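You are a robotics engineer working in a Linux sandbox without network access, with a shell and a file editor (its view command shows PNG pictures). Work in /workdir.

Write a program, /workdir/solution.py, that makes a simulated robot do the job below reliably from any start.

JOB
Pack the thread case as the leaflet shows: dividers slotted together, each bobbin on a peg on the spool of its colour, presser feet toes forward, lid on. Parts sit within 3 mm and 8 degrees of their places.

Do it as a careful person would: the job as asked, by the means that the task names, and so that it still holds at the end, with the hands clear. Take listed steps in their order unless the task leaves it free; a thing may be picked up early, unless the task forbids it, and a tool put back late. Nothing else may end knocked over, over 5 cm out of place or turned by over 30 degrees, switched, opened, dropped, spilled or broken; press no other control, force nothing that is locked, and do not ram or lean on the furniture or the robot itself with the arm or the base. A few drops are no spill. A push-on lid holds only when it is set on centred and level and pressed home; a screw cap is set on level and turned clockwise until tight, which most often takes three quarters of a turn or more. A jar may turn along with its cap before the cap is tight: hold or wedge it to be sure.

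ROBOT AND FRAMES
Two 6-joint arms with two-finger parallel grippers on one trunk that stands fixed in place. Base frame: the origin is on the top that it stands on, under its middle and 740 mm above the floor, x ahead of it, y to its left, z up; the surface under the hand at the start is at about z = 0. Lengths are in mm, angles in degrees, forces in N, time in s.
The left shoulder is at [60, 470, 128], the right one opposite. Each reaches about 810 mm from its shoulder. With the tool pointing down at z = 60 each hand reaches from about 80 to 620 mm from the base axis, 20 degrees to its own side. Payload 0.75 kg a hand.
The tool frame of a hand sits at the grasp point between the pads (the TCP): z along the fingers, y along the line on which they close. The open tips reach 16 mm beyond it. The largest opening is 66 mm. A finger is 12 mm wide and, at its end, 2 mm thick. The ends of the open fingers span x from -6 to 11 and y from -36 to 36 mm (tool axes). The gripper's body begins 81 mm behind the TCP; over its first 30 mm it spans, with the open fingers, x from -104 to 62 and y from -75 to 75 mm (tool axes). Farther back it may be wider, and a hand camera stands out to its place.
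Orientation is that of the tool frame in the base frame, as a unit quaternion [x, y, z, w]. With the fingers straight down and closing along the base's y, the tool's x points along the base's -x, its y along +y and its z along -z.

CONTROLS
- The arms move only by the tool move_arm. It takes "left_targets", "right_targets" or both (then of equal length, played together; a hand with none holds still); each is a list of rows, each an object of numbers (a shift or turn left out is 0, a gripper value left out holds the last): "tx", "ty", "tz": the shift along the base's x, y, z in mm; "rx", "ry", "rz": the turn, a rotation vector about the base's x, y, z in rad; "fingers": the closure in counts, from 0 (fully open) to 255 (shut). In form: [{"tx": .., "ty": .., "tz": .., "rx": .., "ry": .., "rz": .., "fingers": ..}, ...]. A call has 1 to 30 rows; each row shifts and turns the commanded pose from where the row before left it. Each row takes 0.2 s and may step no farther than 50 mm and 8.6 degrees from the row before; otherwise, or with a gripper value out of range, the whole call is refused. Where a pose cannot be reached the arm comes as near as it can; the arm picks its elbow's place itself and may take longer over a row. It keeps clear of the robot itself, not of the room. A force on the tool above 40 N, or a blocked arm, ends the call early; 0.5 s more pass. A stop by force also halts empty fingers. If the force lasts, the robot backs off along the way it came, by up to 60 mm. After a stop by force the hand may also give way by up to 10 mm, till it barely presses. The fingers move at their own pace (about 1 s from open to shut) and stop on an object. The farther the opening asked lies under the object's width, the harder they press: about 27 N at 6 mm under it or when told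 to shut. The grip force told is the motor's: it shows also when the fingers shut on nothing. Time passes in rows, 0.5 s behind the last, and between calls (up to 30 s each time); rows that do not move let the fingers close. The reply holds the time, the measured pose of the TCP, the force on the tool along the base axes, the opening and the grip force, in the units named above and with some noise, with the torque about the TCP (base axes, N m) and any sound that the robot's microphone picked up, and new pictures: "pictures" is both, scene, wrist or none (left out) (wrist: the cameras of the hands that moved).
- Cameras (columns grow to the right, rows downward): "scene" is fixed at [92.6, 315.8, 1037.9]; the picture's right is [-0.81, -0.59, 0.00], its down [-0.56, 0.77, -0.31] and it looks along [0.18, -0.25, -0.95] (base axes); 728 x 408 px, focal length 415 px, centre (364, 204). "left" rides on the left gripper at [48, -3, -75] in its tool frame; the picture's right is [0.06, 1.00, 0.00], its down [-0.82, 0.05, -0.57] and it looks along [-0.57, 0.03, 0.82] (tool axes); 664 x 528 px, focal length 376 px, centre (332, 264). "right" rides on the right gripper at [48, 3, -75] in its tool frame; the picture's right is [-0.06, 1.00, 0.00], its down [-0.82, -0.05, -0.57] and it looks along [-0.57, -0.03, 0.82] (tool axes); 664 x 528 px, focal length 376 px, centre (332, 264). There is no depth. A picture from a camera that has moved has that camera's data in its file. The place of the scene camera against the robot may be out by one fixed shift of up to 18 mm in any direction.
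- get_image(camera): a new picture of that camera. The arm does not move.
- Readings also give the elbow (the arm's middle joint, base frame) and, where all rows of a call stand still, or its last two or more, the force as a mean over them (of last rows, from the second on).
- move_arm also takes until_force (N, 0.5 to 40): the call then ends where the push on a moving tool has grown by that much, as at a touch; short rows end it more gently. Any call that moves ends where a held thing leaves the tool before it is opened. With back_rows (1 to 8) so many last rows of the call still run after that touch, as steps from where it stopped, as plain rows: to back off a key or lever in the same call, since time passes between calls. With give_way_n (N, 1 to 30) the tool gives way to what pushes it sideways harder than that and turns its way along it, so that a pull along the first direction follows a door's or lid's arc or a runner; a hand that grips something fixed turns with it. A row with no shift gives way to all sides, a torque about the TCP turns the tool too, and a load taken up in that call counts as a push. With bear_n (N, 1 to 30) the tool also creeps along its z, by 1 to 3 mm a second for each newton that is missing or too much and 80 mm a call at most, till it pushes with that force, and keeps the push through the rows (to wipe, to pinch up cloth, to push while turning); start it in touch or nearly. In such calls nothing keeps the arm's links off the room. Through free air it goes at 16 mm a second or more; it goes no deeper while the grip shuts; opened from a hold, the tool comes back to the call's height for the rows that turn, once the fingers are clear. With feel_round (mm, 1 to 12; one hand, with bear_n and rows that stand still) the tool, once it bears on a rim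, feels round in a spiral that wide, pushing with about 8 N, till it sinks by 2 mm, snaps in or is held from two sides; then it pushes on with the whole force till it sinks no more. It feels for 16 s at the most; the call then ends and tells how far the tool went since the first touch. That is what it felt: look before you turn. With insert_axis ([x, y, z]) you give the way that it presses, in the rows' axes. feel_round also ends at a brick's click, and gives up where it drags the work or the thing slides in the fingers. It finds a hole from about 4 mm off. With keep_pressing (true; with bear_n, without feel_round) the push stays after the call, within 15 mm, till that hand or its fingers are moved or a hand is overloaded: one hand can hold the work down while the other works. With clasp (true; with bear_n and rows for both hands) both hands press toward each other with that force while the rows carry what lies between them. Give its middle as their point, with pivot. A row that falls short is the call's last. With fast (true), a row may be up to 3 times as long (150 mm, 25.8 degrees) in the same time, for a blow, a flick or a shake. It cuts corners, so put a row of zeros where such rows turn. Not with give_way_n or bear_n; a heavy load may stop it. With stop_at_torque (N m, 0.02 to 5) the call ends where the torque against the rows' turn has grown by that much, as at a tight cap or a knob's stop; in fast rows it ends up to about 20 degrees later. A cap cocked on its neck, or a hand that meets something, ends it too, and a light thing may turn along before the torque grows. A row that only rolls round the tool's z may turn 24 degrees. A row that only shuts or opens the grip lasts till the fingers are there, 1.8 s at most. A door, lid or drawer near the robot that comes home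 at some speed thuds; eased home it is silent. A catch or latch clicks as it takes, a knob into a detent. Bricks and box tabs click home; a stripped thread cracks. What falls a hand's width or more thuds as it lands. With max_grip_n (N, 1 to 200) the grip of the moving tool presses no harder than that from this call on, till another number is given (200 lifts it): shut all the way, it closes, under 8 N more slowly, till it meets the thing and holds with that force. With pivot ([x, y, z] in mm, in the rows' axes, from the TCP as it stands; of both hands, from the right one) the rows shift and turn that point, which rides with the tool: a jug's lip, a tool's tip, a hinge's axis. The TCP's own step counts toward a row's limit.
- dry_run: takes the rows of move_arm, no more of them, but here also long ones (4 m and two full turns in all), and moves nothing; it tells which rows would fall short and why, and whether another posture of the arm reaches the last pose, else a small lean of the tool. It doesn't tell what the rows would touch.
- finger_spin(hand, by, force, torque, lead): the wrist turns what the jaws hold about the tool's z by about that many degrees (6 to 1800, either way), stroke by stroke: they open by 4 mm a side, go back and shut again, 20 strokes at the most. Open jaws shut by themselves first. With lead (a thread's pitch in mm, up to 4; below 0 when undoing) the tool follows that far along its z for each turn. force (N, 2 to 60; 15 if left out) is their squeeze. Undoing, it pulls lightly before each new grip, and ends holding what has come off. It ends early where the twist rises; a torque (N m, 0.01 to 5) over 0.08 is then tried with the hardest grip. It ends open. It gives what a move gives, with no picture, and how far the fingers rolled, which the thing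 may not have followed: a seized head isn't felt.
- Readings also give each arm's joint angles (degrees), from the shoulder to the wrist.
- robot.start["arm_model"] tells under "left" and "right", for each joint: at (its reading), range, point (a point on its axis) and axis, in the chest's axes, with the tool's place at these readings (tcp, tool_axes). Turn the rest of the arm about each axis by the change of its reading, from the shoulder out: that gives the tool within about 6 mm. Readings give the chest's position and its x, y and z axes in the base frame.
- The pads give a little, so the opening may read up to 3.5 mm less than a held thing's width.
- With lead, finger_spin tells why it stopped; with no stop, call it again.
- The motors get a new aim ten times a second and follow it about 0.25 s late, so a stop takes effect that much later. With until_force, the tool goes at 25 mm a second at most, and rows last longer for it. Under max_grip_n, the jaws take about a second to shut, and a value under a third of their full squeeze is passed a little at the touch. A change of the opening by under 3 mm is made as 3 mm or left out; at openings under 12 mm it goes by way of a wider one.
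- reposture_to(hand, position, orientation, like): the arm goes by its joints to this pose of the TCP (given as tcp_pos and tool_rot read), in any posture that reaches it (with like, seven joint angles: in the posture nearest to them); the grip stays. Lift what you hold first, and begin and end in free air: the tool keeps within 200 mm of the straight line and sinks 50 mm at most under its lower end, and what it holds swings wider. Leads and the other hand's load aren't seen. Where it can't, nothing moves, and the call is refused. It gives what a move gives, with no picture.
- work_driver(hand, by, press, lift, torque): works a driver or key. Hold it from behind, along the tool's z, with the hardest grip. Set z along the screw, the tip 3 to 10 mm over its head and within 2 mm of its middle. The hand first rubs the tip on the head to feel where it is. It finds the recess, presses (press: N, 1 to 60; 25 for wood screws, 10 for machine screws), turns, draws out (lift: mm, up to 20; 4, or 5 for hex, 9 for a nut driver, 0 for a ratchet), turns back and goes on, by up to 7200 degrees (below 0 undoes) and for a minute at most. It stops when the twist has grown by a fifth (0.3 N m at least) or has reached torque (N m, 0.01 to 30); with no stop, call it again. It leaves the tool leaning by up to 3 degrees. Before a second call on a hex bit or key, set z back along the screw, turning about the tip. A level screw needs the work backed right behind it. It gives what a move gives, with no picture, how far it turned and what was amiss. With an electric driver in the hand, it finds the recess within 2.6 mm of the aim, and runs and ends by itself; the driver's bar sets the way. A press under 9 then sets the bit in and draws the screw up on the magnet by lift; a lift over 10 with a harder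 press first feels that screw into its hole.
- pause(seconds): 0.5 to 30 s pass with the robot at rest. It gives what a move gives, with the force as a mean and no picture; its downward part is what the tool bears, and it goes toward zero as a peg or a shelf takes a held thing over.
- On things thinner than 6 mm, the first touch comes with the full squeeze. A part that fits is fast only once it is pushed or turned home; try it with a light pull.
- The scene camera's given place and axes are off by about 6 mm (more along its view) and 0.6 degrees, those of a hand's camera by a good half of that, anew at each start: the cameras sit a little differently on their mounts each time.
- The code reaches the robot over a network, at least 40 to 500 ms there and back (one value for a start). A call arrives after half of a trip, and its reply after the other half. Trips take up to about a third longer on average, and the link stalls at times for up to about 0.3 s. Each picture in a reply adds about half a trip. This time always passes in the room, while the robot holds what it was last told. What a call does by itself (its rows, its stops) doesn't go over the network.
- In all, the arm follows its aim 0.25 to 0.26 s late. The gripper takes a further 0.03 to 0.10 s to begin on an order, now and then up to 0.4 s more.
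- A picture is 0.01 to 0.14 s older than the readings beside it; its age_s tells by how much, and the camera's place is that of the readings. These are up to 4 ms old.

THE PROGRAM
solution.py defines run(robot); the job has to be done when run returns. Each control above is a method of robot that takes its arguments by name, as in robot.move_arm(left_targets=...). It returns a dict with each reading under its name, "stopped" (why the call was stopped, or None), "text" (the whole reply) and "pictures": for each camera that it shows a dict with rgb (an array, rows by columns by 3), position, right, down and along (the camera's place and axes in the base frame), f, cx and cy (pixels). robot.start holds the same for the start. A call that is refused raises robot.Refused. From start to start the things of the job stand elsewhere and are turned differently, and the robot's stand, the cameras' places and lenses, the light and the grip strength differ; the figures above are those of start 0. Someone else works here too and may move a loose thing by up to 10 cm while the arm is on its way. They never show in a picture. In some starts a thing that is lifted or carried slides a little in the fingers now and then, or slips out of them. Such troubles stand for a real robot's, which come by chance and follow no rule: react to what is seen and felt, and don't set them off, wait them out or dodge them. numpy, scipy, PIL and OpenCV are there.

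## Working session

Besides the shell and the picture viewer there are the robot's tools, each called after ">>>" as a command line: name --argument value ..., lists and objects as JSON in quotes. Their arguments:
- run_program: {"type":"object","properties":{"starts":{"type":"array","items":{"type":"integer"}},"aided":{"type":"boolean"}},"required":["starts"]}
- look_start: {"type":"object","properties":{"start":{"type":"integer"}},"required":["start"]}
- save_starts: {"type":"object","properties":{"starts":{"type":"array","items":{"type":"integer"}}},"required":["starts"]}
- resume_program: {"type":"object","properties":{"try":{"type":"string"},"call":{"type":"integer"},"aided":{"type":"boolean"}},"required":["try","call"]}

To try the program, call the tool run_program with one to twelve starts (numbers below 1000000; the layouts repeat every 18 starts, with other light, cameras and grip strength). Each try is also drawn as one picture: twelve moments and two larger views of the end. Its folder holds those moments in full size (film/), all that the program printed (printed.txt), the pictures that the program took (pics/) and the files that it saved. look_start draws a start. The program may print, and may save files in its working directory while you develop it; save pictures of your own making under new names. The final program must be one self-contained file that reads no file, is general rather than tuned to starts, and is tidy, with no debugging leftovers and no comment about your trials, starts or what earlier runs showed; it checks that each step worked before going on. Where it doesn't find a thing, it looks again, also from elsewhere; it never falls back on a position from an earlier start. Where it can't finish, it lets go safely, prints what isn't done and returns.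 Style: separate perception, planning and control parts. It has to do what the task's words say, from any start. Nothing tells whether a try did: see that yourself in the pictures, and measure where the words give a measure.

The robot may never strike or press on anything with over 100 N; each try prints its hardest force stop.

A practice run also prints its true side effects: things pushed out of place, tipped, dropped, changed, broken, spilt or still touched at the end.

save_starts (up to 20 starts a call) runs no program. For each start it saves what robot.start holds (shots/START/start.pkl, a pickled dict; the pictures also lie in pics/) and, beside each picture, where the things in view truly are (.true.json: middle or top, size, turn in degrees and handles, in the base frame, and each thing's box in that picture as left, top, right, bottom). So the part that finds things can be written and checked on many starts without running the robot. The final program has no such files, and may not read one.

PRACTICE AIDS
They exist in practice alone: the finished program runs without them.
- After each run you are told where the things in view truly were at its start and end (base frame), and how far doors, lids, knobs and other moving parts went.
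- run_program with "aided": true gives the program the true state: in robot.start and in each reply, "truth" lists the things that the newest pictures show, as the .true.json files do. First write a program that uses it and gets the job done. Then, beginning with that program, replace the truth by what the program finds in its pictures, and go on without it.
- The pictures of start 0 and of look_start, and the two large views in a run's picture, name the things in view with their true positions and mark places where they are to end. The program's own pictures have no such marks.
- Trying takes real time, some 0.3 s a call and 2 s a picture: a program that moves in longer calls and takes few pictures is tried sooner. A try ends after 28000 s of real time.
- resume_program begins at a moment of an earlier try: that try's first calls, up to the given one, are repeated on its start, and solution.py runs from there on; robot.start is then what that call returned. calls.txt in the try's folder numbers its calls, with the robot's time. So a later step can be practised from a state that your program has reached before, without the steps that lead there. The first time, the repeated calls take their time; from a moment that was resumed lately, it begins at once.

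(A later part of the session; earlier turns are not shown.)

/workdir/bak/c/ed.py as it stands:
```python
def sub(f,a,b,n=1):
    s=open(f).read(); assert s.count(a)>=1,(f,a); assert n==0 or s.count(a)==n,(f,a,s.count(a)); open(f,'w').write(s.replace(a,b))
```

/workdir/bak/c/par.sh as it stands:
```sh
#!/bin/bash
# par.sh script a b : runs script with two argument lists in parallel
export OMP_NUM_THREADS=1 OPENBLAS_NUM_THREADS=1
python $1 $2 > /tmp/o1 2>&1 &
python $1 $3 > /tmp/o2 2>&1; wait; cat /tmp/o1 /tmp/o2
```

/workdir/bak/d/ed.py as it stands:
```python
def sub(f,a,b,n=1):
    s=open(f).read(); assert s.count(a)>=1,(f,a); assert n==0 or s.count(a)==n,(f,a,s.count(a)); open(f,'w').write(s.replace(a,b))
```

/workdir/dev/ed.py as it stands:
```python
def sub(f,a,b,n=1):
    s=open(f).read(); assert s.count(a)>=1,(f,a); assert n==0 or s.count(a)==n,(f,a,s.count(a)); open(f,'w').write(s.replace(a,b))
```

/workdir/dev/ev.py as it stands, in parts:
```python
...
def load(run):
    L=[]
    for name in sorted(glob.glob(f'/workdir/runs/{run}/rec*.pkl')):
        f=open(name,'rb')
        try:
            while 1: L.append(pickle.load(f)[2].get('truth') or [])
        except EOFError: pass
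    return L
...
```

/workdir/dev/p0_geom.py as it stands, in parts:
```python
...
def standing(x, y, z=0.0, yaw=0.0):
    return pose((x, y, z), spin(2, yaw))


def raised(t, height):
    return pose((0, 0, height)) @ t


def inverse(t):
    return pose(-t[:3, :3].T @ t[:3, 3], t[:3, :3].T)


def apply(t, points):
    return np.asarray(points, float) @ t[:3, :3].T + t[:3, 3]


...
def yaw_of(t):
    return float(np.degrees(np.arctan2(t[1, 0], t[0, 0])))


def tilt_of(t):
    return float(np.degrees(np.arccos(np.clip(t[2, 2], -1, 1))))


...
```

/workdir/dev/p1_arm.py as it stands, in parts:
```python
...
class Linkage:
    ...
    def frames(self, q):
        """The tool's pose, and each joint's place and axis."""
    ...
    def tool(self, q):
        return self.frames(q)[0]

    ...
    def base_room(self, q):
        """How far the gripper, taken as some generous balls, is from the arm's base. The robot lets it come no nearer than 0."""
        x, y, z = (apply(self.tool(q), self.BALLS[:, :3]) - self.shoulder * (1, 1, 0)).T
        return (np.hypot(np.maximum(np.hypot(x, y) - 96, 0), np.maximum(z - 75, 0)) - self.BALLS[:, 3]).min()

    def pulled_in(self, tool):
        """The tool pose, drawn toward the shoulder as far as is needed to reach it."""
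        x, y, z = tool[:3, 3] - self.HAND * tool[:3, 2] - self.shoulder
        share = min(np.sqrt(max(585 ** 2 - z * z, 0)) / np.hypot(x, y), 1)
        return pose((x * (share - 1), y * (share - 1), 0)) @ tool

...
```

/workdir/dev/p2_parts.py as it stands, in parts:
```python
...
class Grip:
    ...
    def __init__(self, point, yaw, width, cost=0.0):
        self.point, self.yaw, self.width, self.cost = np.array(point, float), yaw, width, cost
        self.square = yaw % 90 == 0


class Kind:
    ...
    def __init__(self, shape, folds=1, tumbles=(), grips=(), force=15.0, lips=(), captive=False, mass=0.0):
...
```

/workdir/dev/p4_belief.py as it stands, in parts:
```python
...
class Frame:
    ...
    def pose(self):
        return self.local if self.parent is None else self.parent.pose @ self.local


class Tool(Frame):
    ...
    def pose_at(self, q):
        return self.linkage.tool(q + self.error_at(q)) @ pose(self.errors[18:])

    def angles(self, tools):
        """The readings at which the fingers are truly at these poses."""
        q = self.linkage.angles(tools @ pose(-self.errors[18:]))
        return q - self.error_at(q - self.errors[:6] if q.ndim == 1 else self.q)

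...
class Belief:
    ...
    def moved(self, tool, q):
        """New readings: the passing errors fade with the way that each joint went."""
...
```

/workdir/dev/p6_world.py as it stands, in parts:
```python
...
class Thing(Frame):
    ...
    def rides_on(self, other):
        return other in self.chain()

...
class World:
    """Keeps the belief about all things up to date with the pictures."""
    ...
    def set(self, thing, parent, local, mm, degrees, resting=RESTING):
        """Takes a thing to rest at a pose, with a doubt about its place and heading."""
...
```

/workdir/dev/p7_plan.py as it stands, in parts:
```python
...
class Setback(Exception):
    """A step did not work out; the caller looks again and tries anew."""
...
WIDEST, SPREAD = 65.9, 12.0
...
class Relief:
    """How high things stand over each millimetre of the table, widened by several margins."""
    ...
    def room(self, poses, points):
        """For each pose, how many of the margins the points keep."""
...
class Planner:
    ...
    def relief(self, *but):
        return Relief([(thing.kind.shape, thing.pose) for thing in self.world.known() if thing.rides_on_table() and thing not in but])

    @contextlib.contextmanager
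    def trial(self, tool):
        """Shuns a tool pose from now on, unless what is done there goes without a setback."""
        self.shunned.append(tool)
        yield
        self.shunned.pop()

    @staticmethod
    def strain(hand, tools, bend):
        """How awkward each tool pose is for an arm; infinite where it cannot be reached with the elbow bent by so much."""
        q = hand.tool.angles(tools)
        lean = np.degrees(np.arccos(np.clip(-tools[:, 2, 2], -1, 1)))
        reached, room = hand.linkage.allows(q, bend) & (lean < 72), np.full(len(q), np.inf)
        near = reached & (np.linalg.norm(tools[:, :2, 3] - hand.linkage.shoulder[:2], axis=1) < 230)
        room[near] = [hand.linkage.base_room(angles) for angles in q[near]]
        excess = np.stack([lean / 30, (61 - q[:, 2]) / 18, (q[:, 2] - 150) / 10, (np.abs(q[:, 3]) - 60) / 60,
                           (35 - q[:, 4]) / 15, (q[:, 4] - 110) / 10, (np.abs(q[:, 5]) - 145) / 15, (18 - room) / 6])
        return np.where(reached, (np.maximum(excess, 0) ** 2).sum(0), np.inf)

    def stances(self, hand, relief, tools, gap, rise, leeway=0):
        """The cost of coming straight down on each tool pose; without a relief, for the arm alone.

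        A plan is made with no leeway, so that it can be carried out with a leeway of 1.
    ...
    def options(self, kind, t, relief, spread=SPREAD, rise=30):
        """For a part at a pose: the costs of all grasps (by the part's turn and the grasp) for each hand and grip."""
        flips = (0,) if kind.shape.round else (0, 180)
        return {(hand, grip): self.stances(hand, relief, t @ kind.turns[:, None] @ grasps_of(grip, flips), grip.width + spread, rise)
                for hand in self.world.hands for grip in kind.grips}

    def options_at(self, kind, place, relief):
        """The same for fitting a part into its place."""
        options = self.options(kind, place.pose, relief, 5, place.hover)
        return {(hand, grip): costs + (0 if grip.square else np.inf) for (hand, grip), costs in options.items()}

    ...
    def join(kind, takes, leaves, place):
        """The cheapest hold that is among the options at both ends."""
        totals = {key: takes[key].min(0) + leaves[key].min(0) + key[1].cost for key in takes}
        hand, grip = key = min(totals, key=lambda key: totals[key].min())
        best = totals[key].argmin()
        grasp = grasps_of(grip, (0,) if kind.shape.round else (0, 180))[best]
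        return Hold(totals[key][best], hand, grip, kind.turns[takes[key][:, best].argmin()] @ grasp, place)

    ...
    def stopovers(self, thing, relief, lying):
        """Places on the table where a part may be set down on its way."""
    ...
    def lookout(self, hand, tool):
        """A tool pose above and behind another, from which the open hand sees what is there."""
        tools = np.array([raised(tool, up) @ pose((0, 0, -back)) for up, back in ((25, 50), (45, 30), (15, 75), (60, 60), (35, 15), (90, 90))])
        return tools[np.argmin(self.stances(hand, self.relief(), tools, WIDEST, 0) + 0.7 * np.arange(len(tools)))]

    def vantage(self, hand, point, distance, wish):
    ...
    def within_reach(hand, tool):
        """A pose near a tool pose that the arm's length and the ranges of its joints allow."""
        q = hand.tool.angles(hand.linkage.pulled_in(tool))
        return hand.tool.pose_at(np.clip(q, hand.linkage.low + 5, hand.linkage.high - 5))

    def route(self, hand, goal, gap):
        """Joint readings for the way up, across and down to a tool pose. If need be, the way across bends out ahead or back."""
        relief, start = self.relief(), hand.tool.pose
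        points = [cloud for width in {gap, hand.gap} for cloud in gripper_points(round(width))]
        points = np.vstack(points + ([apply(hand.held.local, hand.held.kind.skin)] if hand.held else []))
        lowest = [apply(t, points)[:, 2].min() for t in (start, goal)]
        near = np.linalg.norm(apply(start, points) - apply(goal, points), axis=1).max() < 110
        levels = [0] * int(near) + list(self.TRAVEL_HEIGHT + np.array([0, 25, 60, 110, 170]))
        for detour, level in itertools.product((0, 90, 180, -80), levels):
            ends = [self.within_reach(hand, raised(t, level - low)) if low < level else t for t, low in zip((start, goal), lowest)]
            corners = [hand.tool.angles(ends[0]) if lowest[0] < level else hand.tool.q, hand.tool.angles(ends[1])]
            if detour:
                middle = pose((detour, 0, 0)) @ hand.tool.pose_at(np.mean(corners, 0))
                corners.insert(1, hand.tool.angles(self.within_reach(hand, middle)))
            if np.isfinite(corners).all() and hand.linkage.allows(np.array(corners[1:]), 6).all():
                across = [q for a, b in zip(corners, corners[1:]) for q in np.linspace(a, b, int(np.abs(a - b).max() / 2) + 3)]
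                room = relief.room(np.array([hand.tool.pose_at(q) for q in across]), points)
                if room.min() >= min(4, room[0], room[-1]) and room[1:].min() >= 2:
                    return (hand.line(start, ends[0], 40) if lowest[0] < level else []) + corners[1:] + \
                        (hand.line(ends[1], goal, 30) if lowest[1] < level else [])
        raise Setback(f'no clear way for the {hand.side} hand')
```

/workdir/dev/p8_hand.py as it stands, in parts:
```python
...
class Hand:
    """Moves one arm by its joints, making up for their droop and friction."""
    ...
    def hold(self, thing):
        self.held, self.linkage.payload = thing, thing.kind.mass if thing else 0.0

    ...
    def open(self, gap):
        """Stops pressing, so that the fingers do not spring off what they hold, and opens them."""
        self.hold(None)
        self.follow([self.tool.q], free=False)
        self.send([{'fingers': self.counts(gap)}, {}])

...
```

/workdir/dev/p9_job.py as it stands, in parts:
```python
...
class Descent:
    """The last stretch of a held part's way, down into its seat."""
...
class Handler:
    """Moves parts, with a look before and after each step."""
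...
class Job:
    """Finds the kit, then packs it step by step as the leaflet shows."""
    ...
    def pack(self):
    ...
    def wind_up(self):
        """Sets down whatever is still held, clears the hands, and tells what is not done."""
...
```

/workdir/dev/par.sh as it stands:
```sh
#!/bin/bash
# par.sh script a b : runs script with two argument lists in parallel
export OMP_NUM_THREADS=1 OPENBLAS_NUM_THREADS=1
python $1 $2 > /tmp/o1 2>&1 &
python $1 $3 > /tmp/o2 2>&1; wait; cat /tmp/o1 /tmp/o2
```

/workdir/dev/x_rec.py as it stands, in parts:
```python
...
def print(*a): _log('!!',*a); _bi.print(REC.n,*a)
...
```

View /workdir/shots/3/pics/000_scene.png

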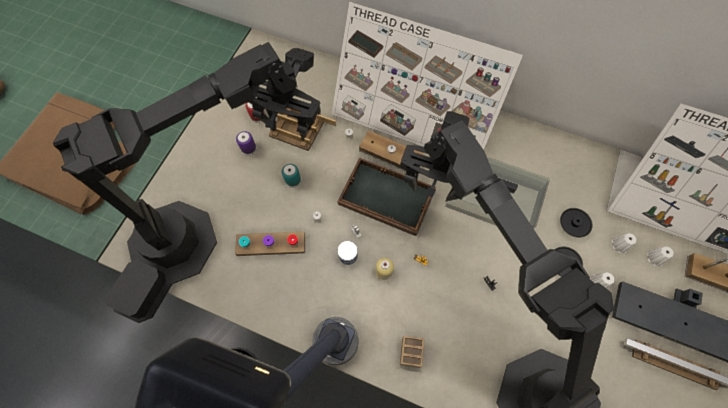

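```bash
cd /workdir/dev && sed -n 1,40p sim.py | cut -c1-260; cat sv.py | head -40; ls; python - <<'EOF'
import pickle
L=pickle.load(open('layouts.pkl','rb'))
print(type(L), list(L.keys()) if isinstance(L,dict) else len(L))
print(L[3] if isinstance(L,dict) else L[3])
EOF
```

```text
# sim.py LAYOUT[:seed[:flags]],...   offline run of ../solution.py (dev build). flags: d drops, s slides, m moved things, r random layout, q quick survey
import sys,pickle,time,os,numpy as np,cv2
S={'__name__':'sol'}; exec(compile(open('/workdir/solution.py').read(),'sol','exec'),S); globals().update({k:v for k,v in S.items() if k[0]!='_' and k!='print'})
K={'case':CASE,'lid':LID,'leaflet':LEAFLET,'wall':BACK_WALL,'pole':Kind(Shape(cones=[(0,8,52,52,BLACK),(8,400,22,22,BLACK)])),'arm base':Kind(Shape(cones=[(0,22,104,104,BLACK),(22,160,70,70,BLACK)])),'rack':RACK,'peg strip':PEG_STRIP,'bobbin strip':BOBBIN_STRI
 'peg':PEG,'foot block':BLOCK,'oil bottle':OIL,'pin tin':TIN,**{c+' '+n:k for n,d in (('spool',SPOOLS),('bobbin',BOBBINS),('foot',FEET)) for c,k in d.items()}}
def pieces(sh):
    if not hasattr(sh,'_p'): sh._p=[Shape([(*np.c_[-h,h],c,f)]) for f,h,c in zip(sh.frames,sh.halves,sh.colours)]+[Shape(cones=[(*c,col)]) for c,col in zip(sh.cones,sh.colours[len(sh.halves):])]
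    return sh._p
def inside(sh,P,m):
    P=P[np.linalg.norm(P-sh.middle,axis=1)<sh.radius]
    if not len(P): return False
    return any((np.abs(apply(inverse(f),P))<h-m).all(1).any() for f,h in zip(sh.frames,sh.halves)) or any(((P[:,2]>a+m)&(P[:,2]<b-m)&(r<min(r0,r1)-m)).any() for a,b,r0,r1 in sh.cones)
class O:
    def __init__(s,n,t): s.name,s.kind,s.t,s.on=n,K[n],t,None
class Player:
    Refused=RuntimeError
    def __init__(s,lay,seed,fl):
        s.g=g=np.random.default_rng(seed*18+lay); s.fl=fl; st=pickle.load(open('/workdir/shots/0/start.pkl','rb')); s.st=st; s.clock=0; s.ev=[]; s.n=0
        sh=standing(*(g.uniform(-8,8,2) if seed else (0,0))); L=pickle.load(open('/workdir/dev/layouts.pkl','rb'))[lay]; s.T=[O(n,sh@t) for n,t,p in L]
        for o,(n,t,p) in zip(s.T,L): o.on=p and s.by(p)[0]
        if 'r' in fl:
            for o in s.T:
                if o.kind.grips and not o.on and o.kind is not LID: s.shove(o,150,180)
        s.H={}
        for side,sg in (('left',1),('right',-1)):
            h=O('pole',None); h.L=Linkage(st,side); h.q=np.delete(st[side+'_joint angles'],2); h.cmd=h.L.tool(h.q); h.aim=h.q.copy(); h.gap=65.9; h.held=None; h.err=g.normal(size=6)*(.5,.3,.5,1.2,2,2)
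            h.mount=pose((49,-2.7*sg,-72.8),spin(0,-2.41*sg)@spin(1,-35.03)@spin(2,90-4.2*sg))@nudge(g.normal(size=6)*(2,2,4,.2,.2,.2)); s.H[side]=h
        p=st['pictures']['scene']; s.scene=pose(p['position'],Rotation.from_matrix(np.array([p['right'],p['down'],p['along']]).T).as_matrix())@nudge(g.normal(size=6)*(6,6,8,.3,.3,.3))
        s.start={**st,**s.reply()}
    def by(s,n): return [o for o in s.T if o.name.endswith(n)]
    def note(s,t):
        if not s.ev or s.ev[-1].split(' ',1)[1]!=t: s.ev.append('%d %s'%(s.n,t)); S['_log']('SIM',t)
    def set(s,o,t):
        for r in s.T:
            if r.on is o: s.set(r,t@inverse(o.t)@r.t)
        o.t=t
    def rides(s,a,o): return a is o or bool(a.on) and s.rides(a.on,o)
    def shove(s,o,far,turn,t0=None):
        R=Relief([(a.kind.shape,a.t) for a in s.T if not s.rides(a,o) and not any(h.held is a for h in getattr(s,'H',{}).values())]); t0=o.t if t0 is None else t0
# sv.py RUN,RUN : replays the survey's views with the present code, finds all but pale things, pickles to /tmp/sv_RUN.pkl
from replay import *
import core
def named():
    d={k:v for k,v in vars(core).items() if isinstance(v,Kind)}
    for n in ('SPOOLS','BOBBINS','FEET'): d.update({n+c:k for c,k in vars(core)[n].items()})
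    return d
def save(o,path):
    ids={id(v):k for k,v in named().items()}
    class P(pickle.Pickler):
        def persistent_id(s,o): return 'robot' if isinstance(o,Player) else ids.get(id(o))
    with open(path,'wb') as f: P(f).dump(o)
def fetch(run):
    d=named()
    class U(pickle.Unpickler):
        def persistent_load(s,k): return d.get(k)
    return U(open(f'/tmp/sv_{run}.pkl','rb')).load()
class Done(Exception): pass
ALL=SURVEYS+['015_start37','015_start38','015_start40','015_start42','016_start43','016_start45','016_start47','016_start51']
if __name__=='__main__':
    find=World.find
    def upto(S,cam):
        p=S.robot
        while 1:
            p.n+=1
            if p.n>=len(p.L): raise EOFError('ran out')
            d=p.get(p.n)
            for h in S.world.hands:
                if h.side+'_tcp_pos' in d: h.read(d)
            if cam in d['pictures']: return d
    def look(S,hand,goal): upto(S,hand.side); return S.world.hand_view(hand)
    Scout.look=look; Scout.overhead=lambda S:S.world.overhead_view(upto(S,'scene')['pictures']['scene'])
    for run in (ALL[int(sys.argv[1])::2] if len(sys.argv[1])==1 else sys.argv[1].split(',')):
        p=Player(run); J=Job(p); sc=[]
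        def f(W,th,views,*a,**k):
            if th.kind is PEG: save((J,views,p.n),f'/tmp/sv_{run}.pkl'); raise Done
            r=find(W,th,views,*a,**k)
            if r<.72: sc.append('%s %.2f'%(th.name,r))
            return r
        World.find=f
__pycache__
build.py
ck.py
core.py
dimfit.py
ed.py
ev.py
fing.pkl
fing.py
guard.py
kfit.py
kin.py
lay.py
layouts.pkl
lf.py
lg
mkev.py
mont.py
multi.py
p0_geom.py
p1_arm.py
p2_parts.py
p3_edges.py
p4_belief.py
p5_search.py
p6_world.py
p7_plan.py
p8_hand.py
p9_job.py
par.sh
pk.py
plot.py
replay.py
rp.py
rs.py
sfm.py
sfm0.pkl
sfm4.pkl
sh.py
shapes0.py
show.py
sim.py
slides.py
snap.py
st.py
sv.py
t.py
t1.py
t10.py
t11.py
t12.py
t13.py
t14.py
t15.py
t16.py
t17.py
t18.py
t19.py
t2.py
t20.py
t21.py
t22.py
t23.py
t24.py
t25.py
t26.py
t27.py
t27b.py
t28.py
t3.py
t4.py
t5.py
t6.py
t7.py
t8.py
t9.py
x_ev.py
x_fine.py
x_guard.py
x_push.py
x_rec.py
x_survey.py
xlib.py
<class 'dict'> [0, 1, 5, 10, 11, 12, 13, 2, 4, 6, 7, 9, 15, 17, 16, 14, 8, 3]
[('pole', array([[ 1.00000000e+00, -1.46993114e-16,  7.89121651e-18,
        -8.00000000e+00],
       [-1.46993114e-16,  1.00000000e+00, -3.05234623e-19,
         1.17592568e-15],
       [ 7.89121651e-18, -3.05234623e-19,  1.00000000e+00,
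         0.00000000e+00],
       [ 0.00000000e+00,  0.00000000e+00,  0.00000000e+00,
         1.00000000e+00]]), None), ('arm base', array([[ 1.00000000e+00, -1.46993114e-16,  7.89121651e-18,
         6.00000000e+01],
       [-1.46993114e-16,  1.00000000e+00, -3.05234623e-19,
         4.70000000e+02],
       [ 7.89121651e-18, -3.05234623e-19,  1.00000000e+00,
         2.22044605e-16],
       [ 0.00000000e+00,  0.00000000e+00,  0.00000000e+00,
         1.00000000e+00]]), None), ('arm base', array([[ 1.00000000e+00, -1.46993114e-16,  7.89121651e-18,
         6.00000000e+01],
       [-1.46993114e-16,  1.00000000e+00, -3.05234623e-19,
        -4.70000000e+02],
       [ 7.89121651e-18, -3.05234623e-19,  1.00000000e+00,
         6.66133815e-16],
       [ 0.00000000e+00,  0.00000000e+00,  0.00000000e+00,
         1.00000000e+00]]), None), ('leaflet', array([[-1.11758003e-01,  9.93735452e-01,  7.90564997e-18,
         5.54398179e+02],
       [-9.93735452e-01, -1.11758003e-01, -7.18289464e-19,
         4.82199096e+01],
       [-8.68489125e-20,  8.07205291e-18,  1.00000000e+00,
         4.66293670e-15],
       [ 0.00000000e+00,  0.00000000e+00,  0.00000000e+00,
         1.00000000e+00]]), None), ('wall', array([[-1.11758003e-01,  9.93735452e-01,  7.90564997e-18,
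         5.54398179e+02],
       [-9.93735452e-01, -1.11758003e-01, -7.18289464e-19,
         4.82199096e+01],
       [-8.68489125e-20,  8.07205291e-18,  1.00000000e+00,
         4.66293670e-15],
       [ 0.00000000e+00,  0.00000000e+00,  0.00000000e+00,
         1.00000000e+00]]), 'leaflet'), ('case', array([[ 1.37228454e-02, -9.99904461e-01, -1.65917487e-03,
         3.77678272e+02],
       [ 9.99905369e-01,  1.37212136e-02,  9.90891280e-04,
         2.53687158e+01],
       [-9.68030718e-04, -1.67261571e-03,  9.99998133e-01,
        -2.76017083e-01],
       [ 0.00000000e+00,  0.00000000e+00,  0.00000000e+00,
         1.00000000e+00]]), None), ('red spool', array([[ 9.99989790e-01, -1.16142309e-03, -4.36699817e-03,
         4.70602133e+02],
       [ 1.14095070e-03,  9.99988362e-01, -4.68754820e-03,
         4.51373131e+02],
       [ 4.37239158e-03,  4.68251781e-03,  9.99979478e-01,
         1.23588976e-01],
       [ 0.00000000e+00,  0.00000000e+00,  0.00000000e+00,
         1.00000000e+00]]), None), ('teal spool', array([[ 9.99997257e-01,  1.49513156e-05, -2.34218663e-03,
         3.30036517e+02],
       [-1.50567559e-05,  9.99999999e-01, -4.50002670e-05,
         2.70491265e+02],
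       [ 2.34218595e-03,  4.50354093e-05,  9.99997256e-01,
        -5.24657341e-02],
       [ 0.00000000e+00,  0.00000000e+00,  0.00000000e+00,
         1.00000000e+00]]), None), ('purple spool', array([[ 9.99976273e-01, -2.64281006e-03, -6.36158375e-03,
         3.69378335e+02],
       [ 2.60632270e-03,  9.99980146e-01, -5.73705127e-03,
         4.24181754e+02],
       [ 6.37661938e-03,  5.72033480e-03,  9.99963308e-01,
         1.78636802e-02],
       [ 0.00000000e+00,  0.00000000e+00,  0.00000000e+00,
         1.00000000e+00]]), None), ('foot block', array([[ 9.66653749e-01, -2.56029167e-01, -5.44021073e-03,
         4.66855931e+01],
       [ 2.56048008e-01,  9.66659111e-01,  3.09537037e-03,
        -1.65517160e+02],
       [ 4.46632417e-03, -4.38510649e-03,  9.99980411e-01,
        -4.07475214e-03],
       [ 0.00000000e+00,  0.00000000e+00,  0.00000000e+00,
         1.00000000e+00]]), None), ('oil bottle', array([[ 9.99995581e-01,  1.41924435e-03, -2.61219053e-03,
         1.94931730e+02],
       [-1.41117205e-03,  9.99994232e-01,  3.08949365e-03,
        -4.11228951e+01],
       [ 2.61656021e-03, -3.08579374e-03,  9.99991816e-01,
         1.05306596e-01],
       [ 0.00000000e+00,  0.00000000e+00,  0.00000000e+00,
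         1.00000000e+00]]), None), ('pin tin', array([[ 9.99965605e-01, -1.44737450e-03, -8.16667225e-03,
         1.97318272e+02],
       [ 1.44492073e-03,  9.99998909e-01, -3.06354267e-04,
         5.47496270e+01],
       [ 8.16710675e-03,  2.94543536e-04,  9.99966605e-01,
         2.64943480e-01],
       [ 0.00000000e+00,  0.00000000e+00,  0.00000000e+00,
         1.00000000e+00]]), None), ('rack', array([[ 5.04467075e-03,  9.99975284e-01, -4.89719075e-03,
         4.78196889e+02],
       [-9.99987223e-01,  5.04619672e-03,  2.99294519e-04,
         3.29885752e+02],
       [ 3.23999309e-04,  4.89561833e-03,  9.99987964e-01,
        -1.50703825e-01],
       [ 0.00000000e+00,  0.00000000e+00,  0.00000000e+00,
         1.00000000e+00]]), None), ('bobbin strip', array([[ 4.31080315e-01,  9.02308426e-01, -3.04422708e-03,
         1.49782512e+02],
       [-9.02311780e-01,  4.31070308e-01, -3.44099326e-03,
         2.41165041e+02],
       [-1.79256131e-03,  4.23018641e-03,  9.99989446e-01,
        -1.53399285e-03],
       [ 0.00000000e+00,  0.00000000e+00,  0.00000000e+00,
         1.00000000e+00]]), None), ('peg strip', array([[ 6.53477816e-02, -9.97847682e-01,  5.44710509e-03,
         4.99807589e+02],
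       [ 9.97860479e-01,  6.53577922e-02,  1.68031849e-03,
         6.08851571e+01],
       [-2.03271268e-03,  5.32564581e-03,  9.99983753e-01,
         1.22852702e-01],
       [ 0.00000000e+00,  0.00000000e+00,  0.00000000e+00,
         1.00000000e+00]]), None), ('lid', array([[-1.24366735e-03, -9.99988457e-01,  4.64105215e-03,
         4.79601378e+02],
       [ 9.99994802e-01, -1.22984236e-03,  2.98051360e-03,
        -2.26127341e+02],
       [-2.97477144e-03,  4.64473479e-03,  9.99984788e-01,
         3.12073553e-02],
       [ 0.00000000e+00,  0.00000000e+00,  0.00000000e+00,
         1.00000000e+00]]), None), ('long divider', array([[ 3.41859961e-03,  9.99988492e-01, -3.36583599e-03,
         5.18868066e+02],
       [-9.99991921e-01,  3.42569026e-03,  2.10314780e-03,
         3.30313181e+02],
       [ 2.11465391e-03,  3.35861898e-03,  9.99992124e-01,
         1.00406574e+01],
       [ 0.00000000e+00,  0.00000000e+00,  0.00000000e+00,
         1.00000000e+00]]), 'rack'), ('short divider', array([[ 1.37359475e-03,  9.99987608e-01, -4.78514928e-03,
         4.38463698e+02],
       [-9.99994091e-01,  1.38865144e-03,  3.14464509e-03,
         3.29506653e+02],
       [ 3.15125103e-03,  4.78080154e-03,  9.99983607e-01,
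         9.59522187e+00],
       [ 0.00000000e+00,  0.00000000e+00,  0.00000000e+00,
         1.00000000e+00]]), 'rack'), ('short divider', array([[ 3.32781809e-03,  9.99972549e-01, -6.62016354e-03,
         4.78624219e+02],
       [-9.99992559e-01,  3.34065782e-03,  1.92937537e-03,
         3.29781107e+02],
       [ 1.95143811e-03,  6.61369367e-03,  9.99976225e-01,
         9.77394089e+00],
       [ 0.00000000e+00,  0.00000000e+00,  0.00000000e+00,
         1.00000000e+00]]), 'rack'), ('red bobbin', array([[ 4.31087376e-01,  9.02304334e-01, -3.25008995e-03,
         1.75363921e+02],
       [-9.02308554e-01,  4.31076946e-01, -3.45533642e-03,
         1.88777144e+02],
       [-1.71672618e-03,  4.42213588e-03,  9.99988749e-01,
         2.38957941e+01],
       [ 0.00000000e+00,  0.00000000e+00,  0.00000000e+00,
         1.00000000e+00]]), 'bobbin strip'), ('teal bobbin', array([[ 4.31200812e-01,  9.02250081e-01, -3.26367639e-03,
         1.24815360e+02],
       [-9.02254035e-01,  4.31189541e-01, -3.63815699e-03,
         2.92965729e+02],
       [-1.87526431e-03,  4.51344144e-03,  9.99988056e-01,
         2.41014722e+01],
       [ 0.00000000e+00,  0.00000000e+00,  0.00000000e+00,
         1.00000000e+00]]), 'bobbin strip'), ('purple bobbin', array([[ 4.32731075e-01,  9.01512520e-01, -4.35802983e-03,
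         1.49981166e+02],
       [-9.01515462e-01,  4.32702537e-01, -6.19567252e-03,
         2.40444497e+02],
       [-3.69974579e-03,  6.60989131e-03,  9.99971310e-01,
         2.40041101e+01],
       [ 0.00000000e+00,  0.00000000e+00,  0.00000000e+00,
         1.00000000e+00]]), 'bobbin strip'), ('peg', array([[ 9.99997724e-01,  1.50775039e-03,  1.50977606e-03,
         2.56189127e+02],
       [-1.51364672e-03,  9.99991203e-01,  3.91193320e-03,
         1.64249055e+02],
       [-1.50386455e-03, -3.91420956e-03,  9.99991209e-01,
        -2.35803447e-02],
       [ 0.00000000e+00,  0.00000000e+00,  0.00000000e+00,
         1.00000000e+00]]), None), ('peg', array([[ 9.99998939e-01,  2.69688381e-04, -1.43128926e-03,
         5.07400678e+02],
       [-2.66763088e-04,  9.99997876e-01,  2.04361431e-03,
         1.87086153e+02],
       [ 1.43183735e-03, -2.04323032e-03,  9.99996888e-01,
         4.23704491e-02],
       [ 0.00000000e+00,  0.00000000e+00,  0.00000000e+00,
         1.00000000e+00]]), None), ('peg', array([[ 6.45822067e-02, -9.97904851e-01,  3.87909185e-03,
         4.97768743e+02],
       [ 9.97910991e-01,  6.45881368e-02,  1.42329654e-03,
         6.09869462e+01],
       [-1.67085783e-03,  3.77906876e-03,  9.99991463e-01,
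         1.03165755e+01],
       [ 0.00000000e+00,  0.00000000e+00,  0.00000000e+00,
         1.00000000e+00]]), 'peg strip'), ('gold foot', array([[-9.92070068e-01, -1.25685984e-01, -1.12949562e-04,
         2.54570716e+02],
       [ 1.25686011e-01, -9.92068922e-01, -1.51042579e-03,
        -1.11761464e+02],
       [ 7.77856024e-05, -1.51264440e-03,  9.99998853e-01,
        -9.95452995e-02],
       [ 0.00000000e+00,  0.00000000e+00,  0.00000000e+00,
         1.00000000e+00]]), None), ('white foot', array([[-8.53553276e-01, -5.21001077e-01, -2.16389169e-03,
         2.61994073e+02],
       [ 5.21004279e-01, -8.53553046e-01, -1.31848087e-03,
         6.27047043e+01],
       [-1.16006639e-03, -2.25279050e-03,  9.99996790e-01,
        -4.89071531e-02],
       [ 0.00000000e+00,  0.00000000e+00,  0.00000000e+00,
         1.00000000e+00]]), None), ('black foot', array([[-7.99685830e-01, -6.00418147e-01,  7.89174903e-04,
         2.63563423e+02],
       [ 6.00418411e-01, -7.99686010e-01,  1.30918808e-04,
        -2.82095238e+02],
       [ 5.52486101e-04,  5.78529057e-04,  9.99999680e-01,
        -1.06254276e-03],
       [ 0.00000000e+00,  0.00000000e+00,  0.00000000e+00,
         1.00000000e+00]]), None)]
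```

```bash
cd /workdir/dev && cat core.py && sed -n 1,75p p4_belief.py && cat > mc.py <<'EOF'
# mc.py FIRST:LAST[:shove]  planning-only Monte Carlo (seed%18 = layout); perfect perception and motion
import sys,pickle,time
from core import *
import core
st=pickle.load(open('/workdir/shots/0/start.pkl','rb')); LAY=pickle.load(open('layouts.pkl','rb'))
class R:
    start=st; Refused=RuntimeError
    def pause(s,seconds): return st
    def get_image(s,camera): return {'pictures':{camera:None}}
OUT=[]; core.print=lambda *a:OUT.append(str(a[0]))
def seg(a,b,p):
    u=np.clip((p-a)@(b-a)/((b-a)@(b-a)+1e-9),0,1); return np.linalg.norm(a+u*(b-a)-p)
def follow(h,path,gap=None,picture=False,free=True):
    if not np.isfinite(path).all(): raise Setback(f'the {h.side} arm does not reach')
    for q in path:
        for u in np.linspace(h.tool.q,q,int(np.abs(q-h.tool.q).max()/4)+2)[1:]:
            t,P,_=h.linkage.frames(u); M['pole']=min(M['pole'],seg(P[1,:2],P[3,:2],np.array([-8,0]))); M['base']=min(M['base'],h.linkage.base_room(u))
        h.belief.moved(h.tool,q)
    if h.held and not free and h.floor is not None and h.held.pose[2,3]<h.floor: h.belief.moved(h.tool,h.tool.angles(raised(h.tool.pose,h.floor-h.held.pose[2,3])))
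    if gap is not None: h.gap=gap
    M['n']+=1
Hand.follow=follow; Hand.floor=None
Hand.open=lambda h,gap:(h.hold(None),setattr(h,'gap',gap),setattr(h,'floor',None)); Hand.shut=lambda h,f:setattr(h,'gap',h.width-.8)
World.hand_view=lambda *a:None; World.measure=lambda *a,**k:True
pick=Handler.pick
def pk(H,th,hold):
    hold.hand.width=hold.grip.width
    if hold.cost>9: OUT.append('(%s %s %.0f%s)'%(th.name,hold.hand.side[0],hold.cost,'>table'*(hold.place is not th.place)))
    pick(H,th,hold)
Handler.pick=pk
di=Descent.__init__
def d2(D,h,pl,t): di(D,h,pl,t); h.floor=pl.pose[2,3]
Descent.__init__=d2
def build(seed,far):
    g=np.random.default_rng(seed); J=Job(R()); W=J.world; free=[J.case,J.lid,J.leaflet,*J.contents,*J.holders]; by={}
    sh=standing(*g.uniform(-8,8,2))
    for n,t,p in LAY[seed%18]:
        th=W.wall if n=='wall' else next((x for x in free if x.name==n and x.lost),None)
        if th: par=by[p] if p else W.table; W.set(th,par,inverse(par.pose)@sh@t,1,1); by[n]=th
    loose=[t for t in free if t.parent is W.table and t is not J.leaflet]
    for th in g.choice(loose+[J.case]*3,far,replace=False):
        Rf=Relief([(a.kind.shape,a.pose) for a in W.things if not a.rides_on(th)])
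        for i in range(100):
            c=pose(th.local[:3,3]); a=g.uniform(0,6.3); t=pose(g.uniform(10,100)*np.array([np.cos(a),np.sin(a),0]))@c@standing(0,0,0,g.uniform(-20,20))@inverse(c)@th.local; P=apply(t,th.kind.skin); P[:,2]=9
            if Rf.room(np.eye(4)[None],P)[0]>=4 and 30<t[0,3]<640 and -420<t[1,3]<520: W.set(th,W.table,t,1,1); break
    return J
if __name__=='__main__':
  for part in sys.argv[1].split(','):
    a,b,far=(list(map(int,part.split(':')))+[0])[:3]
    for seed in range(a,b+1):
        t0=time.time(); OUT.clear(); M=dict(pole=1e9,base=1e9,n=0); J=build(seed,far)
        try: J.pack()
        except Setback as e: OUT.append(str(e))
        J.wind_up(); out=[o for i,o in enumerate(OUT) if o not in OUT[:i]]
        print(seed,'L%d'%(seed%18),'OK' if 'packed' in out[-1] else 'BAD','%ds pole %.0f base %.0f'%(time.time()-t0,M['pole'],M['base']),'; '.join(out[:-1])[:330],flush=True)
EOF
time ./par.sh mc.py 0:8 9:17
```

```text
# dev loader: executes the parts in order into this namespace
import glob,os
for _f in sorted(glob.glob('/workdir/dev/p[0-9]_*.py')):
    exec(compile(open(_f).read(),_f,'exec'))


# ============================================================================
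# Perception: one Kalman filter over the arms' errors, the cameras and all things
# ============================================================================

class Frame:
    """A pose in a parent frame (None is the base), whose doubt the filter keeps."""

    scale = None

    def __init__(self, parent, local):
        self.parent, self.local = parent, local

    def link(self):
        """The pose in the parent, and how it steps with this frame's unknowns."""
        return self.local, np.eye(6)

    def correct(self, step):
        self.local = self.local @ nudge(step)

    @property
    def pose(self):
        return self.local if self.parent is None else self.parent.pose @ self.local


class Tool(Frame):
    """Where the fingers truly are: the motors' readings with fixed, load-bound and passing errors."""

    FIXED = (0.6, 0.5, 0.6, 1.5, 2.5, 2.5)
    SAG = (0.001, 0.03, 0.05, 0.3, 0.4, 0.001)
    PASSING = np.array([0.05, 0.06, 0.08, 0.1, 0.1, 0.1])
    DRIFT = 0.015
    DOUBT = np.r_[FIXED, SAG, PASSING, 1, 0.5, 1]

    def __init__(self, linkage, q):
        self.parent, self.linkage, self.q = None, linkage, q
        self.errors = np.r_[np.zeros(18), 3, 0, 0]
        self.correct(0)

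    def error_at(self, q):
        return self.errors[:6] + self.errors[6:12] * self.linkage.loads(q) + self.errors[12:18]

    def pose_at(self, q):
        return self.linkage.tool(q + self.error_at(q)) @ pose(self.errors[18:])

    def angles(self, tools):
        """The readings at which the fingers are truly at these poses."""
        q = self.linkage.angles(tools @ pose(-self.errors[18:]))
        return q - self.error_at(q - self.errors[:6] if q.ndim == 1 else self.q)

    def link(self):
        joints = np.kron(np.eye(2), self.local[:3, :3].T) @ self.linkage.slopes(self.q + self.error_at(self.q))
        return self.local, np.hstack([joints, joints * self.linkage.loads(self.q), joints, np.eye(6, 3)])

    def correct(self, step):
        self.errors = self.errors + step
        self.local = self.pose_at(self.q)


class Scale:
    """By how many percent a sort of thing looks larger than its model, about a point in it."""

    def __init__(self, centre):
        self.centre, self.excess = centre, 0.0

    def correct(self, step):
        self.excess += step[0]


class Belief:
    """The joint doubt about all frames."""

    PICTURE_FLOOR = np.diag([0.12, 0.12, 0.2, 0.12, 0.12, 0.08]) ** 2

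0 L0 OK 6s pole 213 base 38 
1 L1 OK 6s pole 113 base 85 
2 L2 OK 6s pole 134 base 19 no clear way for the right hand
3 L3 OK 6s pole 168 base 39 (foot block r 10)
4 L4 OK 6s pole 126 base 25 
5 L5 OK 7s pole 109 base 54 (foot block r 10>table)
6 L6 OK 6s pole 112 base 22 
7 L7 OK 6s pole 105 base 51 
8 L8 OK 6s pole 111 base 6 (foot block r 10)
9 L9 OK 6s pole 209 base 18 
10 L10 OK 6s pole 143 base 23 
11 L11 OK 6s pole 86 base 7 
12 L12 OK 6s pole 127 base 17 (short divider l 12)
13 L13 OK 6s pole 127 base 25 (lid r 9>table)
14 L14 OK 9s pole 118 base 16 (peg l 15>table); (gold foot r 14>table)
15 L15 OK 6s pole 130 base 22 
16 L16 OK 6s pole 148 base 31 
17 L17 OK 7s pole 137 base 27 (foot block r 10>table)
real	1m4.536s
user	2m3.862s
sys	0m0.136s
```

```bash
cd /workdir/dev && time ./par.sh mc.py 100:171:5 200:271:3 | awk '$3=="BAD" || $6<85 || $8<3 || /no |not |cannot/' | cut -c1-260
```

```text
Still running in the background as job /tmp/bash_jobs.1000/b6a674fe6fdd (pid 7194).
```

```bash
cat /tmp/bash_jobs.1000/b6a674fe6fdd/stdout /tmp/bash_jobs.1000/b6a674fe6fdd/stderr; cat /tmp/o1 /tmp/o2 | wc -l
```

```text
114 L6 OK 7s pole 135 base 24 the left arm does not reach
116 L8 OK 6s pole 118 base 2 (foot block r 11)
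129 L3 OK 9s pole 111 base 97 (foot block l 10); no clear way for the left hand; (foot block r 10>table)
133 L7 OK 7s pole 81 base 35 
152 L8 OK 11s pole 111 base 25 (foot block r 11>table); no clear way for the right hand
165 L3 BAD 14s pole 42 base 37 no clear way for the left hand; the foot block could not be put in its place
200 L2 OK 7s pole 156 base 36 no clear way for the right hand
201 L3 OK 6s pole 49 base 60 
209 L11 OK 6s pole 135 base 9 the left arm does not reach
212 L14 OK 10s pole 106 base 13 (peg l 14>table); no clear way for the left hand; (gold foot r 15>table)
215 L17 OK 7s pole 137 base 0 (foot block r 11>table); (black foot r 10)
223 L7 OK 8s pole 83 base 59 
226 L10 OK 7s pole 69 base 23 
253 L1 OK 7s pole 111 base 80 the left arm does not reach
254 L2 OK 8s pole 166 base 21 no clear way for the right hand
255 L3 OK 7s pole 44 base 44 
257 L5 OK 7s pole 58 base 53 

real	9m51.322s
user	19m18.734s
sys	0m2.484s
144
```

```bash
cd /workdir/dev && cat > t.py <<'EOF'
import mc,traceback
from mc import *
def init(s,*a):
    Exception.__init__(s,*a); fs=traceback.extract_stack()[:-1]; J=mc.J
    h=[h for h in J.hands if h not in J.scout.parked]
    print('  ',a[0],'|',' '.join('%s:%d'%(f.name,f.lineno) for f in fs[3:]),[(x.side,x.held and x.held.name,x.tool.pose[:3,3].round(),x.tool.q.round()) for x in h])
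Setback.__init__=init
for a in sys.argv[1].split(','):
    seed,far=map(int,a.split(':')); print(a); mc.M=dict(pole=1e9,base=1e9,n=0); mc.J=J=build(seed,far)
    try: J.pack()
    except Setback: pass
EOF
./par.sh t.py 114:5,209:3,253:3,212:3 2:0,200:3,152:5,129:5
```

```text
114:5
   the left arm does not reach | bring:434 advance:421 put:283 look:23 route:265 line:106 [('left', None, array([343., -53.,  55.]), array([ 73.,  61.,  30., -37.,  92.,  94.]))]
209:3
   the left arm does not reach | bring:434 advance:421 put:283 look:23 route:265 line:106 [('left', None, array([261., -99.,  55.]), array([ 80.,  60.,  29., -30.,  89., -93.]))]
253:3
   the left arm does not reach | bring:434 advance:421 put:283 look:23 route:265 line:106 [('left', None, array([ 165., -102.,   56.]), array([77., 56., 32.,  8., 92., 89.]))]
212:3
   no clear way for the left hand | bring:434 advance:416 pk:29 pick:202 look:23 route:266 [('left', None, array([ 83., 130.,  96.]), array([  77.,    4.,  113.,   17.,   68., -110.]))]
2:0
   no clear way for the right hand | bring:434 advance:416 pk:29 pick:202 look:23 route:266 [('right', None, array([242.,  -9., 125.]), array([ 74.,  26.,  74., -15.,  77., -99.]))]
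200:3
   no clear way for the right hand | bring:434 advance:416 pk:29 pick:202 look:23 route:266 [('right', None, array([250.,  -1., 125.]), array([  73.,   25.,   76.,  -13.,   72., -117.]))]
152:5
   no clear way for the right hand | bring:434 advance:421 put:274 approach:241 <genexpr>:241 look:23 route:266 [('right', 'oil bottle', array([  29., -203.,   75.]), array([ 95.,   6., 116.,   2.,  80.,   4.]))]
   no clear way for the right hand | bring:434 advance:421 put:274 approach:241 <genexpr>:241 look:23 route:266 [('right', 'oil bottle', array([  29., -203.,  110.]), array([ 95.,   3., 113.,   2.,  86.,   4.]))]
129:5
   no clear way for the left hand | bring:434 advance:416 pk:29 pick:202 look:23 route:266 [('left', None, array([359., 172., 163.]), array([45., 13., 85., -0., 82., 25.]))]
```

```bash
cd /workdir/dev && cp t.py mcd.py && cat > t.py <<'EOF'
from ed import sub
sub('p7_plan.py','''        excess = np.stack([lean / 30, (61 - q[:, 2]) / 18, (q[:, 2] - 150) / 10, (np.abs(q[:, 3]) - 60) / 60,
                           (35 - q[:, 4]) / 15, (q[:, 4] - 110) / 10, (np.abs(q[:, 5]) - 145) / 15, (18 - room) / 6])
''','''        excess = np.stack([lean / 30, (61 - q[:, 2]) / 18, (q[:, 2] - 150) / 10, (np.abs(q[:, 3]) - 60) / 60,
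                           (35 - q[:, 4]) / 15, (q[:, 4] - 110) / 10, (np.abs(q[:, 5]) - 145) / 15, (18 - room) / 6,
                           (110 - hand.linkage.trunk_room(tools)) / 13])
''')
sub('p1_arm.py','''    def pulled_in(self, tool):''','''    def trunk_room(self, tools):
        """For each tool pose, how far the arm passes from the trunk's axis."""
        arm, trunk = (tools[:, :3, 3] - self.HAND * tools[:, :3, 2] - self.shoulder)[:, :2], -self.shoulder[:2]
        return np.linalg.norm(np.clip(arm @ trunk / (arm ** 2).sum(1), 0, 1)[:, None] * arm - trunk, axis=1)

    def pulled_in(self, tool):''')
sub('p7_plan.py','''        tools = np.array([raised(tool, up) @ pose((0, 0, -back)) for up, back in ((25, 50), (45, 30), (15, 75), (60, 60), (35, 15), (90, 90))])
        return tools[np.argmin(self.stances(hand, self.relief(), tools, WIDEST, 0) + 0.7 * np.arange(len(tools)))]
''','''        steps = (25, 50), (45, 30), (15, 75), (60, 60), (35, 15), (90, 90), (55, 0)
        tools = [raised(tool, up) @ pose((0, 0, -back)) for up, back in steps]
        tools = np.array(tools + [self.within_reach(hand, self.inward(hand, each, 25)) for each in tools])
        return tools[np.argmin(self.stances(hand, self.relief(), tools, WIDEST, 0) + 0.7 * np.arange(len(tools)))]
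''')
sub('p7_plan.py','''    def route(self, hand, goal, gap):
        """Joint readings for the way up, across and down to a tool pose. If need be, the way across bends out ahead or back."""''','''    @staticmethod
    def inward(hand, tool, distance):
        """A tool pose shifted toward the open middle of the hand's side of the table."""
        way = (310, 200 * hand.sign) - tool[:2, 3]
        return pose((*way * distance / max(np.linalg.norm(way), distance), 0)) @ tool

    def route(self, hand, goal, gap):
        """Joint readings for the way up, across and down to a tool pose. If need be, the way across bends inward."""''')
sub('p7_plan.py','''itertools.product((0, 90, 180, -80), levels)''','''itertools.product((0, 100, 200, 400), levels)''')
sub('p7_plan.py','''                middle = pose((detour, 0, 0)) @ hand.tool.pose_at(np.mean(corners, 0))
                corners.insert(1, hand.tool.angles(self.within_reach(hand, middle)))
''','''                corners[1:1] = [hand.tool.angles(self.within_reach(hand, self.inward(hand, end, detour))) for end in ends]
''')
EOF
python t.py; ./par.sh mcd.py 114:5,209:3,253:3,212:3,165:5 2:0,200:3,152:5,129:5,254:3
```

```text
114:5
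209:3
253:3
212:3
165:5
2:0
200:3
152:5
129:5
254:3
```

```bash
cd /workdir/dev && python - <<'EOF'
from ed import sub
sub('mc.py','''    for th in g.choice(loose+[J.case]*3,far,replace=False):
''','''    for th in g.choice(loose+[J.case]*3,abs(far),replace=False):
        if far<0 and len(th.kind.rests)>1: W.set(th,W.table,standing(*th.local[:2,3],0,g.uniform(0,360))@th.kind.rests[g.integers(1,len(th.kind.rests))],1,1); OUT.append('[%s %.0f]'%(th.name,tilt_of(th.pose)))
''')
EOF
time timeout 560 ./par.sh mc.py 300:359:6 400:435:-3 > /tmp/mc.txt;  awk '$3=="BAD" || $6<85 || $8<3 || /no |not |cannot/' /tmp/o1 /tmp/o2| cut -c1-260; wc -l /tmp/o1 /tmp/o2
```

```text
323 L17 OK 9s pole 126 base 2 (foot block r 14>table); (black foot r 10)
338 L14 OK 7s pole 128 base -1 (gold foot r 12)
401 L5 BAD 78s pole 129 base 54 [black foot 119]; (foot block r 10>table); no way to take the black foot to its place; the black foot could not be put in its place
403 L7 BAD 87s pole 117 base 45 [peg 90]; [black foot 93]; no way to take the black foot to its place; the black foot could not be put in its place
404 L8 BAD 15s pole 161 base 43 [peg 90]; no way to take the peg to its place; the peg could not be put in its place
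406 L10 BAD 16s pole 191 base 83 [peg 120]; [oil bottle 90]; no way to take the peg to its place; the peg could not be put in its place
407 L11 BAD 87s pole 113 base 6 [oil bottle 90]; [white foot 93]; (long divider l 9>table); no way to take the white foot to its place; the white foot could not be put in its place
409 L13 BAD 76s pole 122 base 21 [black foot 93]; no way to take the black foot to its place; the black foot could not be put in its place
411 L15 BAD 83s pole 145 base 20 [black foot 119]; no way to take the black foot to its place; the black foot could not be put in its place
415 L1 BAD 6s pole 158 base 202 [peg 120]; [oil bottle 90]; no way to take the peg to its place; the peg could not be put in its place
416 L2 BAD 15s pole 123 base 24 [peg 66]; [purple spool 90]; no way to take the peg to its place; the peg could not be put in its place
  60 /tmp/o1
  18 /tmp/o2
  78 total
real	9m20.003s
user	8m8.802s
sys	0m0.940s
```

```bash
cd /workdir/runs && pkill -f mc.py; for f in 0*/log.txt; do awk -v f=${f%/*} '/PICK/{p=$3" "$4; n++} /STOPPED/{ if ($0 ~ /left the|leaves|held/) print f, n, p, $0}' $f; done | cut -c1-150; ls -d 0*/log.txt | wc -l; grep -c PICK 0*/log.txt | awk -F: '{s+=$2} END{print s}'
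```

```text
019_start43 20 foot block 351 STOPPED stopped in row 3 (left hand): the held thing left the tool; the commanded pose is now the measured one
022_start84 5 red spool 94 STOPPED stopped in row 5 (left hand): the held thing left the tool; the commanded pose is now the measured one
022_start86 5 teal spool 97 STOPPED stopped in row 5 (left hand): the held thing left the tool; the commanded pose is now the measured one
022_start88 4 red spool 78 STOPPED stopped in row 5 (left hand): the held thing left the tool; the commanded pose is now the measured one
022_start88 21 lid right 437 STOPPED stopped in row 5 (right hand): the held thing left the tool; the commanded pose is now the measured one
42
499
```

```bash
cd /workdir/dev && cat > t.py <<'EOF'
import mc,traceback
from mc import *
class Stop(Exception): pass
tr=Planner.transfer
def t2(P,th,pl):
    try: return tr(P,th,pl)
    except Setback:
        k=th.kind; Rf=P.relief(th); print(' ',th.name,th.pose[:3,3].round(),th.pose[:3,2].round(2),th.pose[:3,1].round(2),'place',pl.pose[:3,3].round(),round(yaw_of(pl.pose)))
        tk,lv=P.options(k,th.pose,Rf),P.options_at(k,pl,Rf); tk0=P.options(k,th.pose,None)
        for key in tk:
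            f=lambda c:' '.join('%s%.0f'%('f'*int(i>47),-180+7.5*(i%48)) for i in np.nonzero(np.isfinite(c.min(0)))[0])
            if key[1].point[2] in(23.7,27): print('   ',key[0].side,key[1].yaw,'\n      take',f(tk[key]),'\n      arm ',f(tk0[key]),'\n      leave',f(lv[key]))
        print('   stops',len(P.stopovers(th,Rf,True)))
        raise Stop
Planner.transfer=t2
for a in sys.argv[1].split(','):
    seed,far=map(int,a.split(':')); print(a); mc.M=dict(pole=1e9,base=1e9,n=0); mc.J=J=build(seed,far)
    try: J.pack()
    except Stop: pass
EOF
./par.sh t.py 404:-3,415:-3 409:-3,401:-3
```

```text
404:-3
  peg [417. -78.  10.] [ 0.95 -0.31  0.  ] [0.31 0.95 0.  ] place [318.  67.  48.] -95
    left 0 
      take  
      arm  -158 -150 -142 -135 -128 -120 -112 -105 -98 -90 90 98 105 112 120 128 135 142 150 158 
      leave -68 -60 -52 -45 -38 -30 -22 -15 -8 0 8 15 22 30 38 45 52 60 68
    right 0 
      take  
      arm  -158 -150 -142 -135 -128 -120 -112 -105 -98 -90 -82 -75 -68 -60 -52 -45 -38 38 45 52 60 68 75 82 90 98 105 112 120 128 135 142 150 158 
      leave -68 -60 -52 -45 -38 -30 -22 -15 -8 15 22 30 38 45 52 60 68
   stops 501
415:-3
  peg [ 287. -250.    0.] [ 0. -0.  1.] [0. 1. 0.] place [151.   3.  49.] 3
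    left 0 
      take  
      arm  -68 -60 -52 52 60 68 
      leave -68 -60 -52 -45 -38 -30 -22 -15 -8 0 8 15 22 30 38 45 52 60 68
    right 0 
      take  
      arm  -68 -60 -52 -45 -38 -30 -22 -15 -8 0 8 15 22 30 38 45 52 60 68 
      leave -68 -60 -52 -45 -38 -30 -22 -15 -8 0 8 15 22 30 38 45 52 60 68
   stops 516
409:-3
  black foot [ 282. -185.    6.] [-0.9   0.44 -0.05] [-0.44 -0.9   0.  ] place [196.  32.  35.] -25
    left 90 
      take  
      arm   
      leave 15 f15
    left 0 
      take  
      arm  22 30 38 45 52 f-52 f-45 f-38 f-30 f-22 
      leave -38 -30 -22 -15 -8 0 8 15 22 30 38 f-45 f-38 f-30 f-22 f-15 f-8 f0 f8 f15 f22 f30 f38
    right 90 
      take  
      arm   
      leave 15 45 52 60 68 f-60 f-52
    right 0 
      take  
      arm  22 30 38 45 52 60 68 75 82 90 98 105 112 120 128 135 142 150 158 f-158 f-150 f-142 f-135 f-128 f-120 f-112 f-105 f-98 f-90 f-82 f-75 f-68 f-60 f-52 f-45 f-38 f-30 f-22 
      leave -52 -45 -38 -30 -22 -15 -8 0 8 15 22 30 38 f-45 f-38 f-30 f-22 f-15 f-8 f0 f8 f15 f22 f30 f38 f45 f52
   stops 672
401:-3
  black foot [ 306. -232.   18.] [ 0.38 -0.79 -0.48] [ 0.21 -0.44  0.87] place [367.  74.  35.] 93
    left 90 
      take  
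      arm  -180 172 f-180 f-172 
      leave 15
    left 0 
      take  
      arm  -180 -172 -165 f-180 f172 
      leave -52 -45 -38 -30 -22 -15 -8 0 8 15 22 f-22 f-15 f-8 f0 f8 f15 f22 f30 f38 f45 f52
    right 90 
      take f172 
      arm  -180 -172 -165 -158 -150 -142 -135 -128 -120 -112 -105 -98 -90 -82 -75 -68 -60 -52 172 f-180 f-172 f52 f60 f68 f75 f82 f90 f98 f105 f112 f120 f128 f135 f142 f150 f158 f165 f172 
      leave 
    right 0 
      take  
      arm  -180 -172 -165 -158 -150 -142 135 142 150 158 165 172 f-180 f-172 f-165 f-158 f-150 f-142 f-135 f142 f150 f158 f165 f172 
      leave 22 30 38 f-45 f-38 f-30 f-22
   stops 672
```

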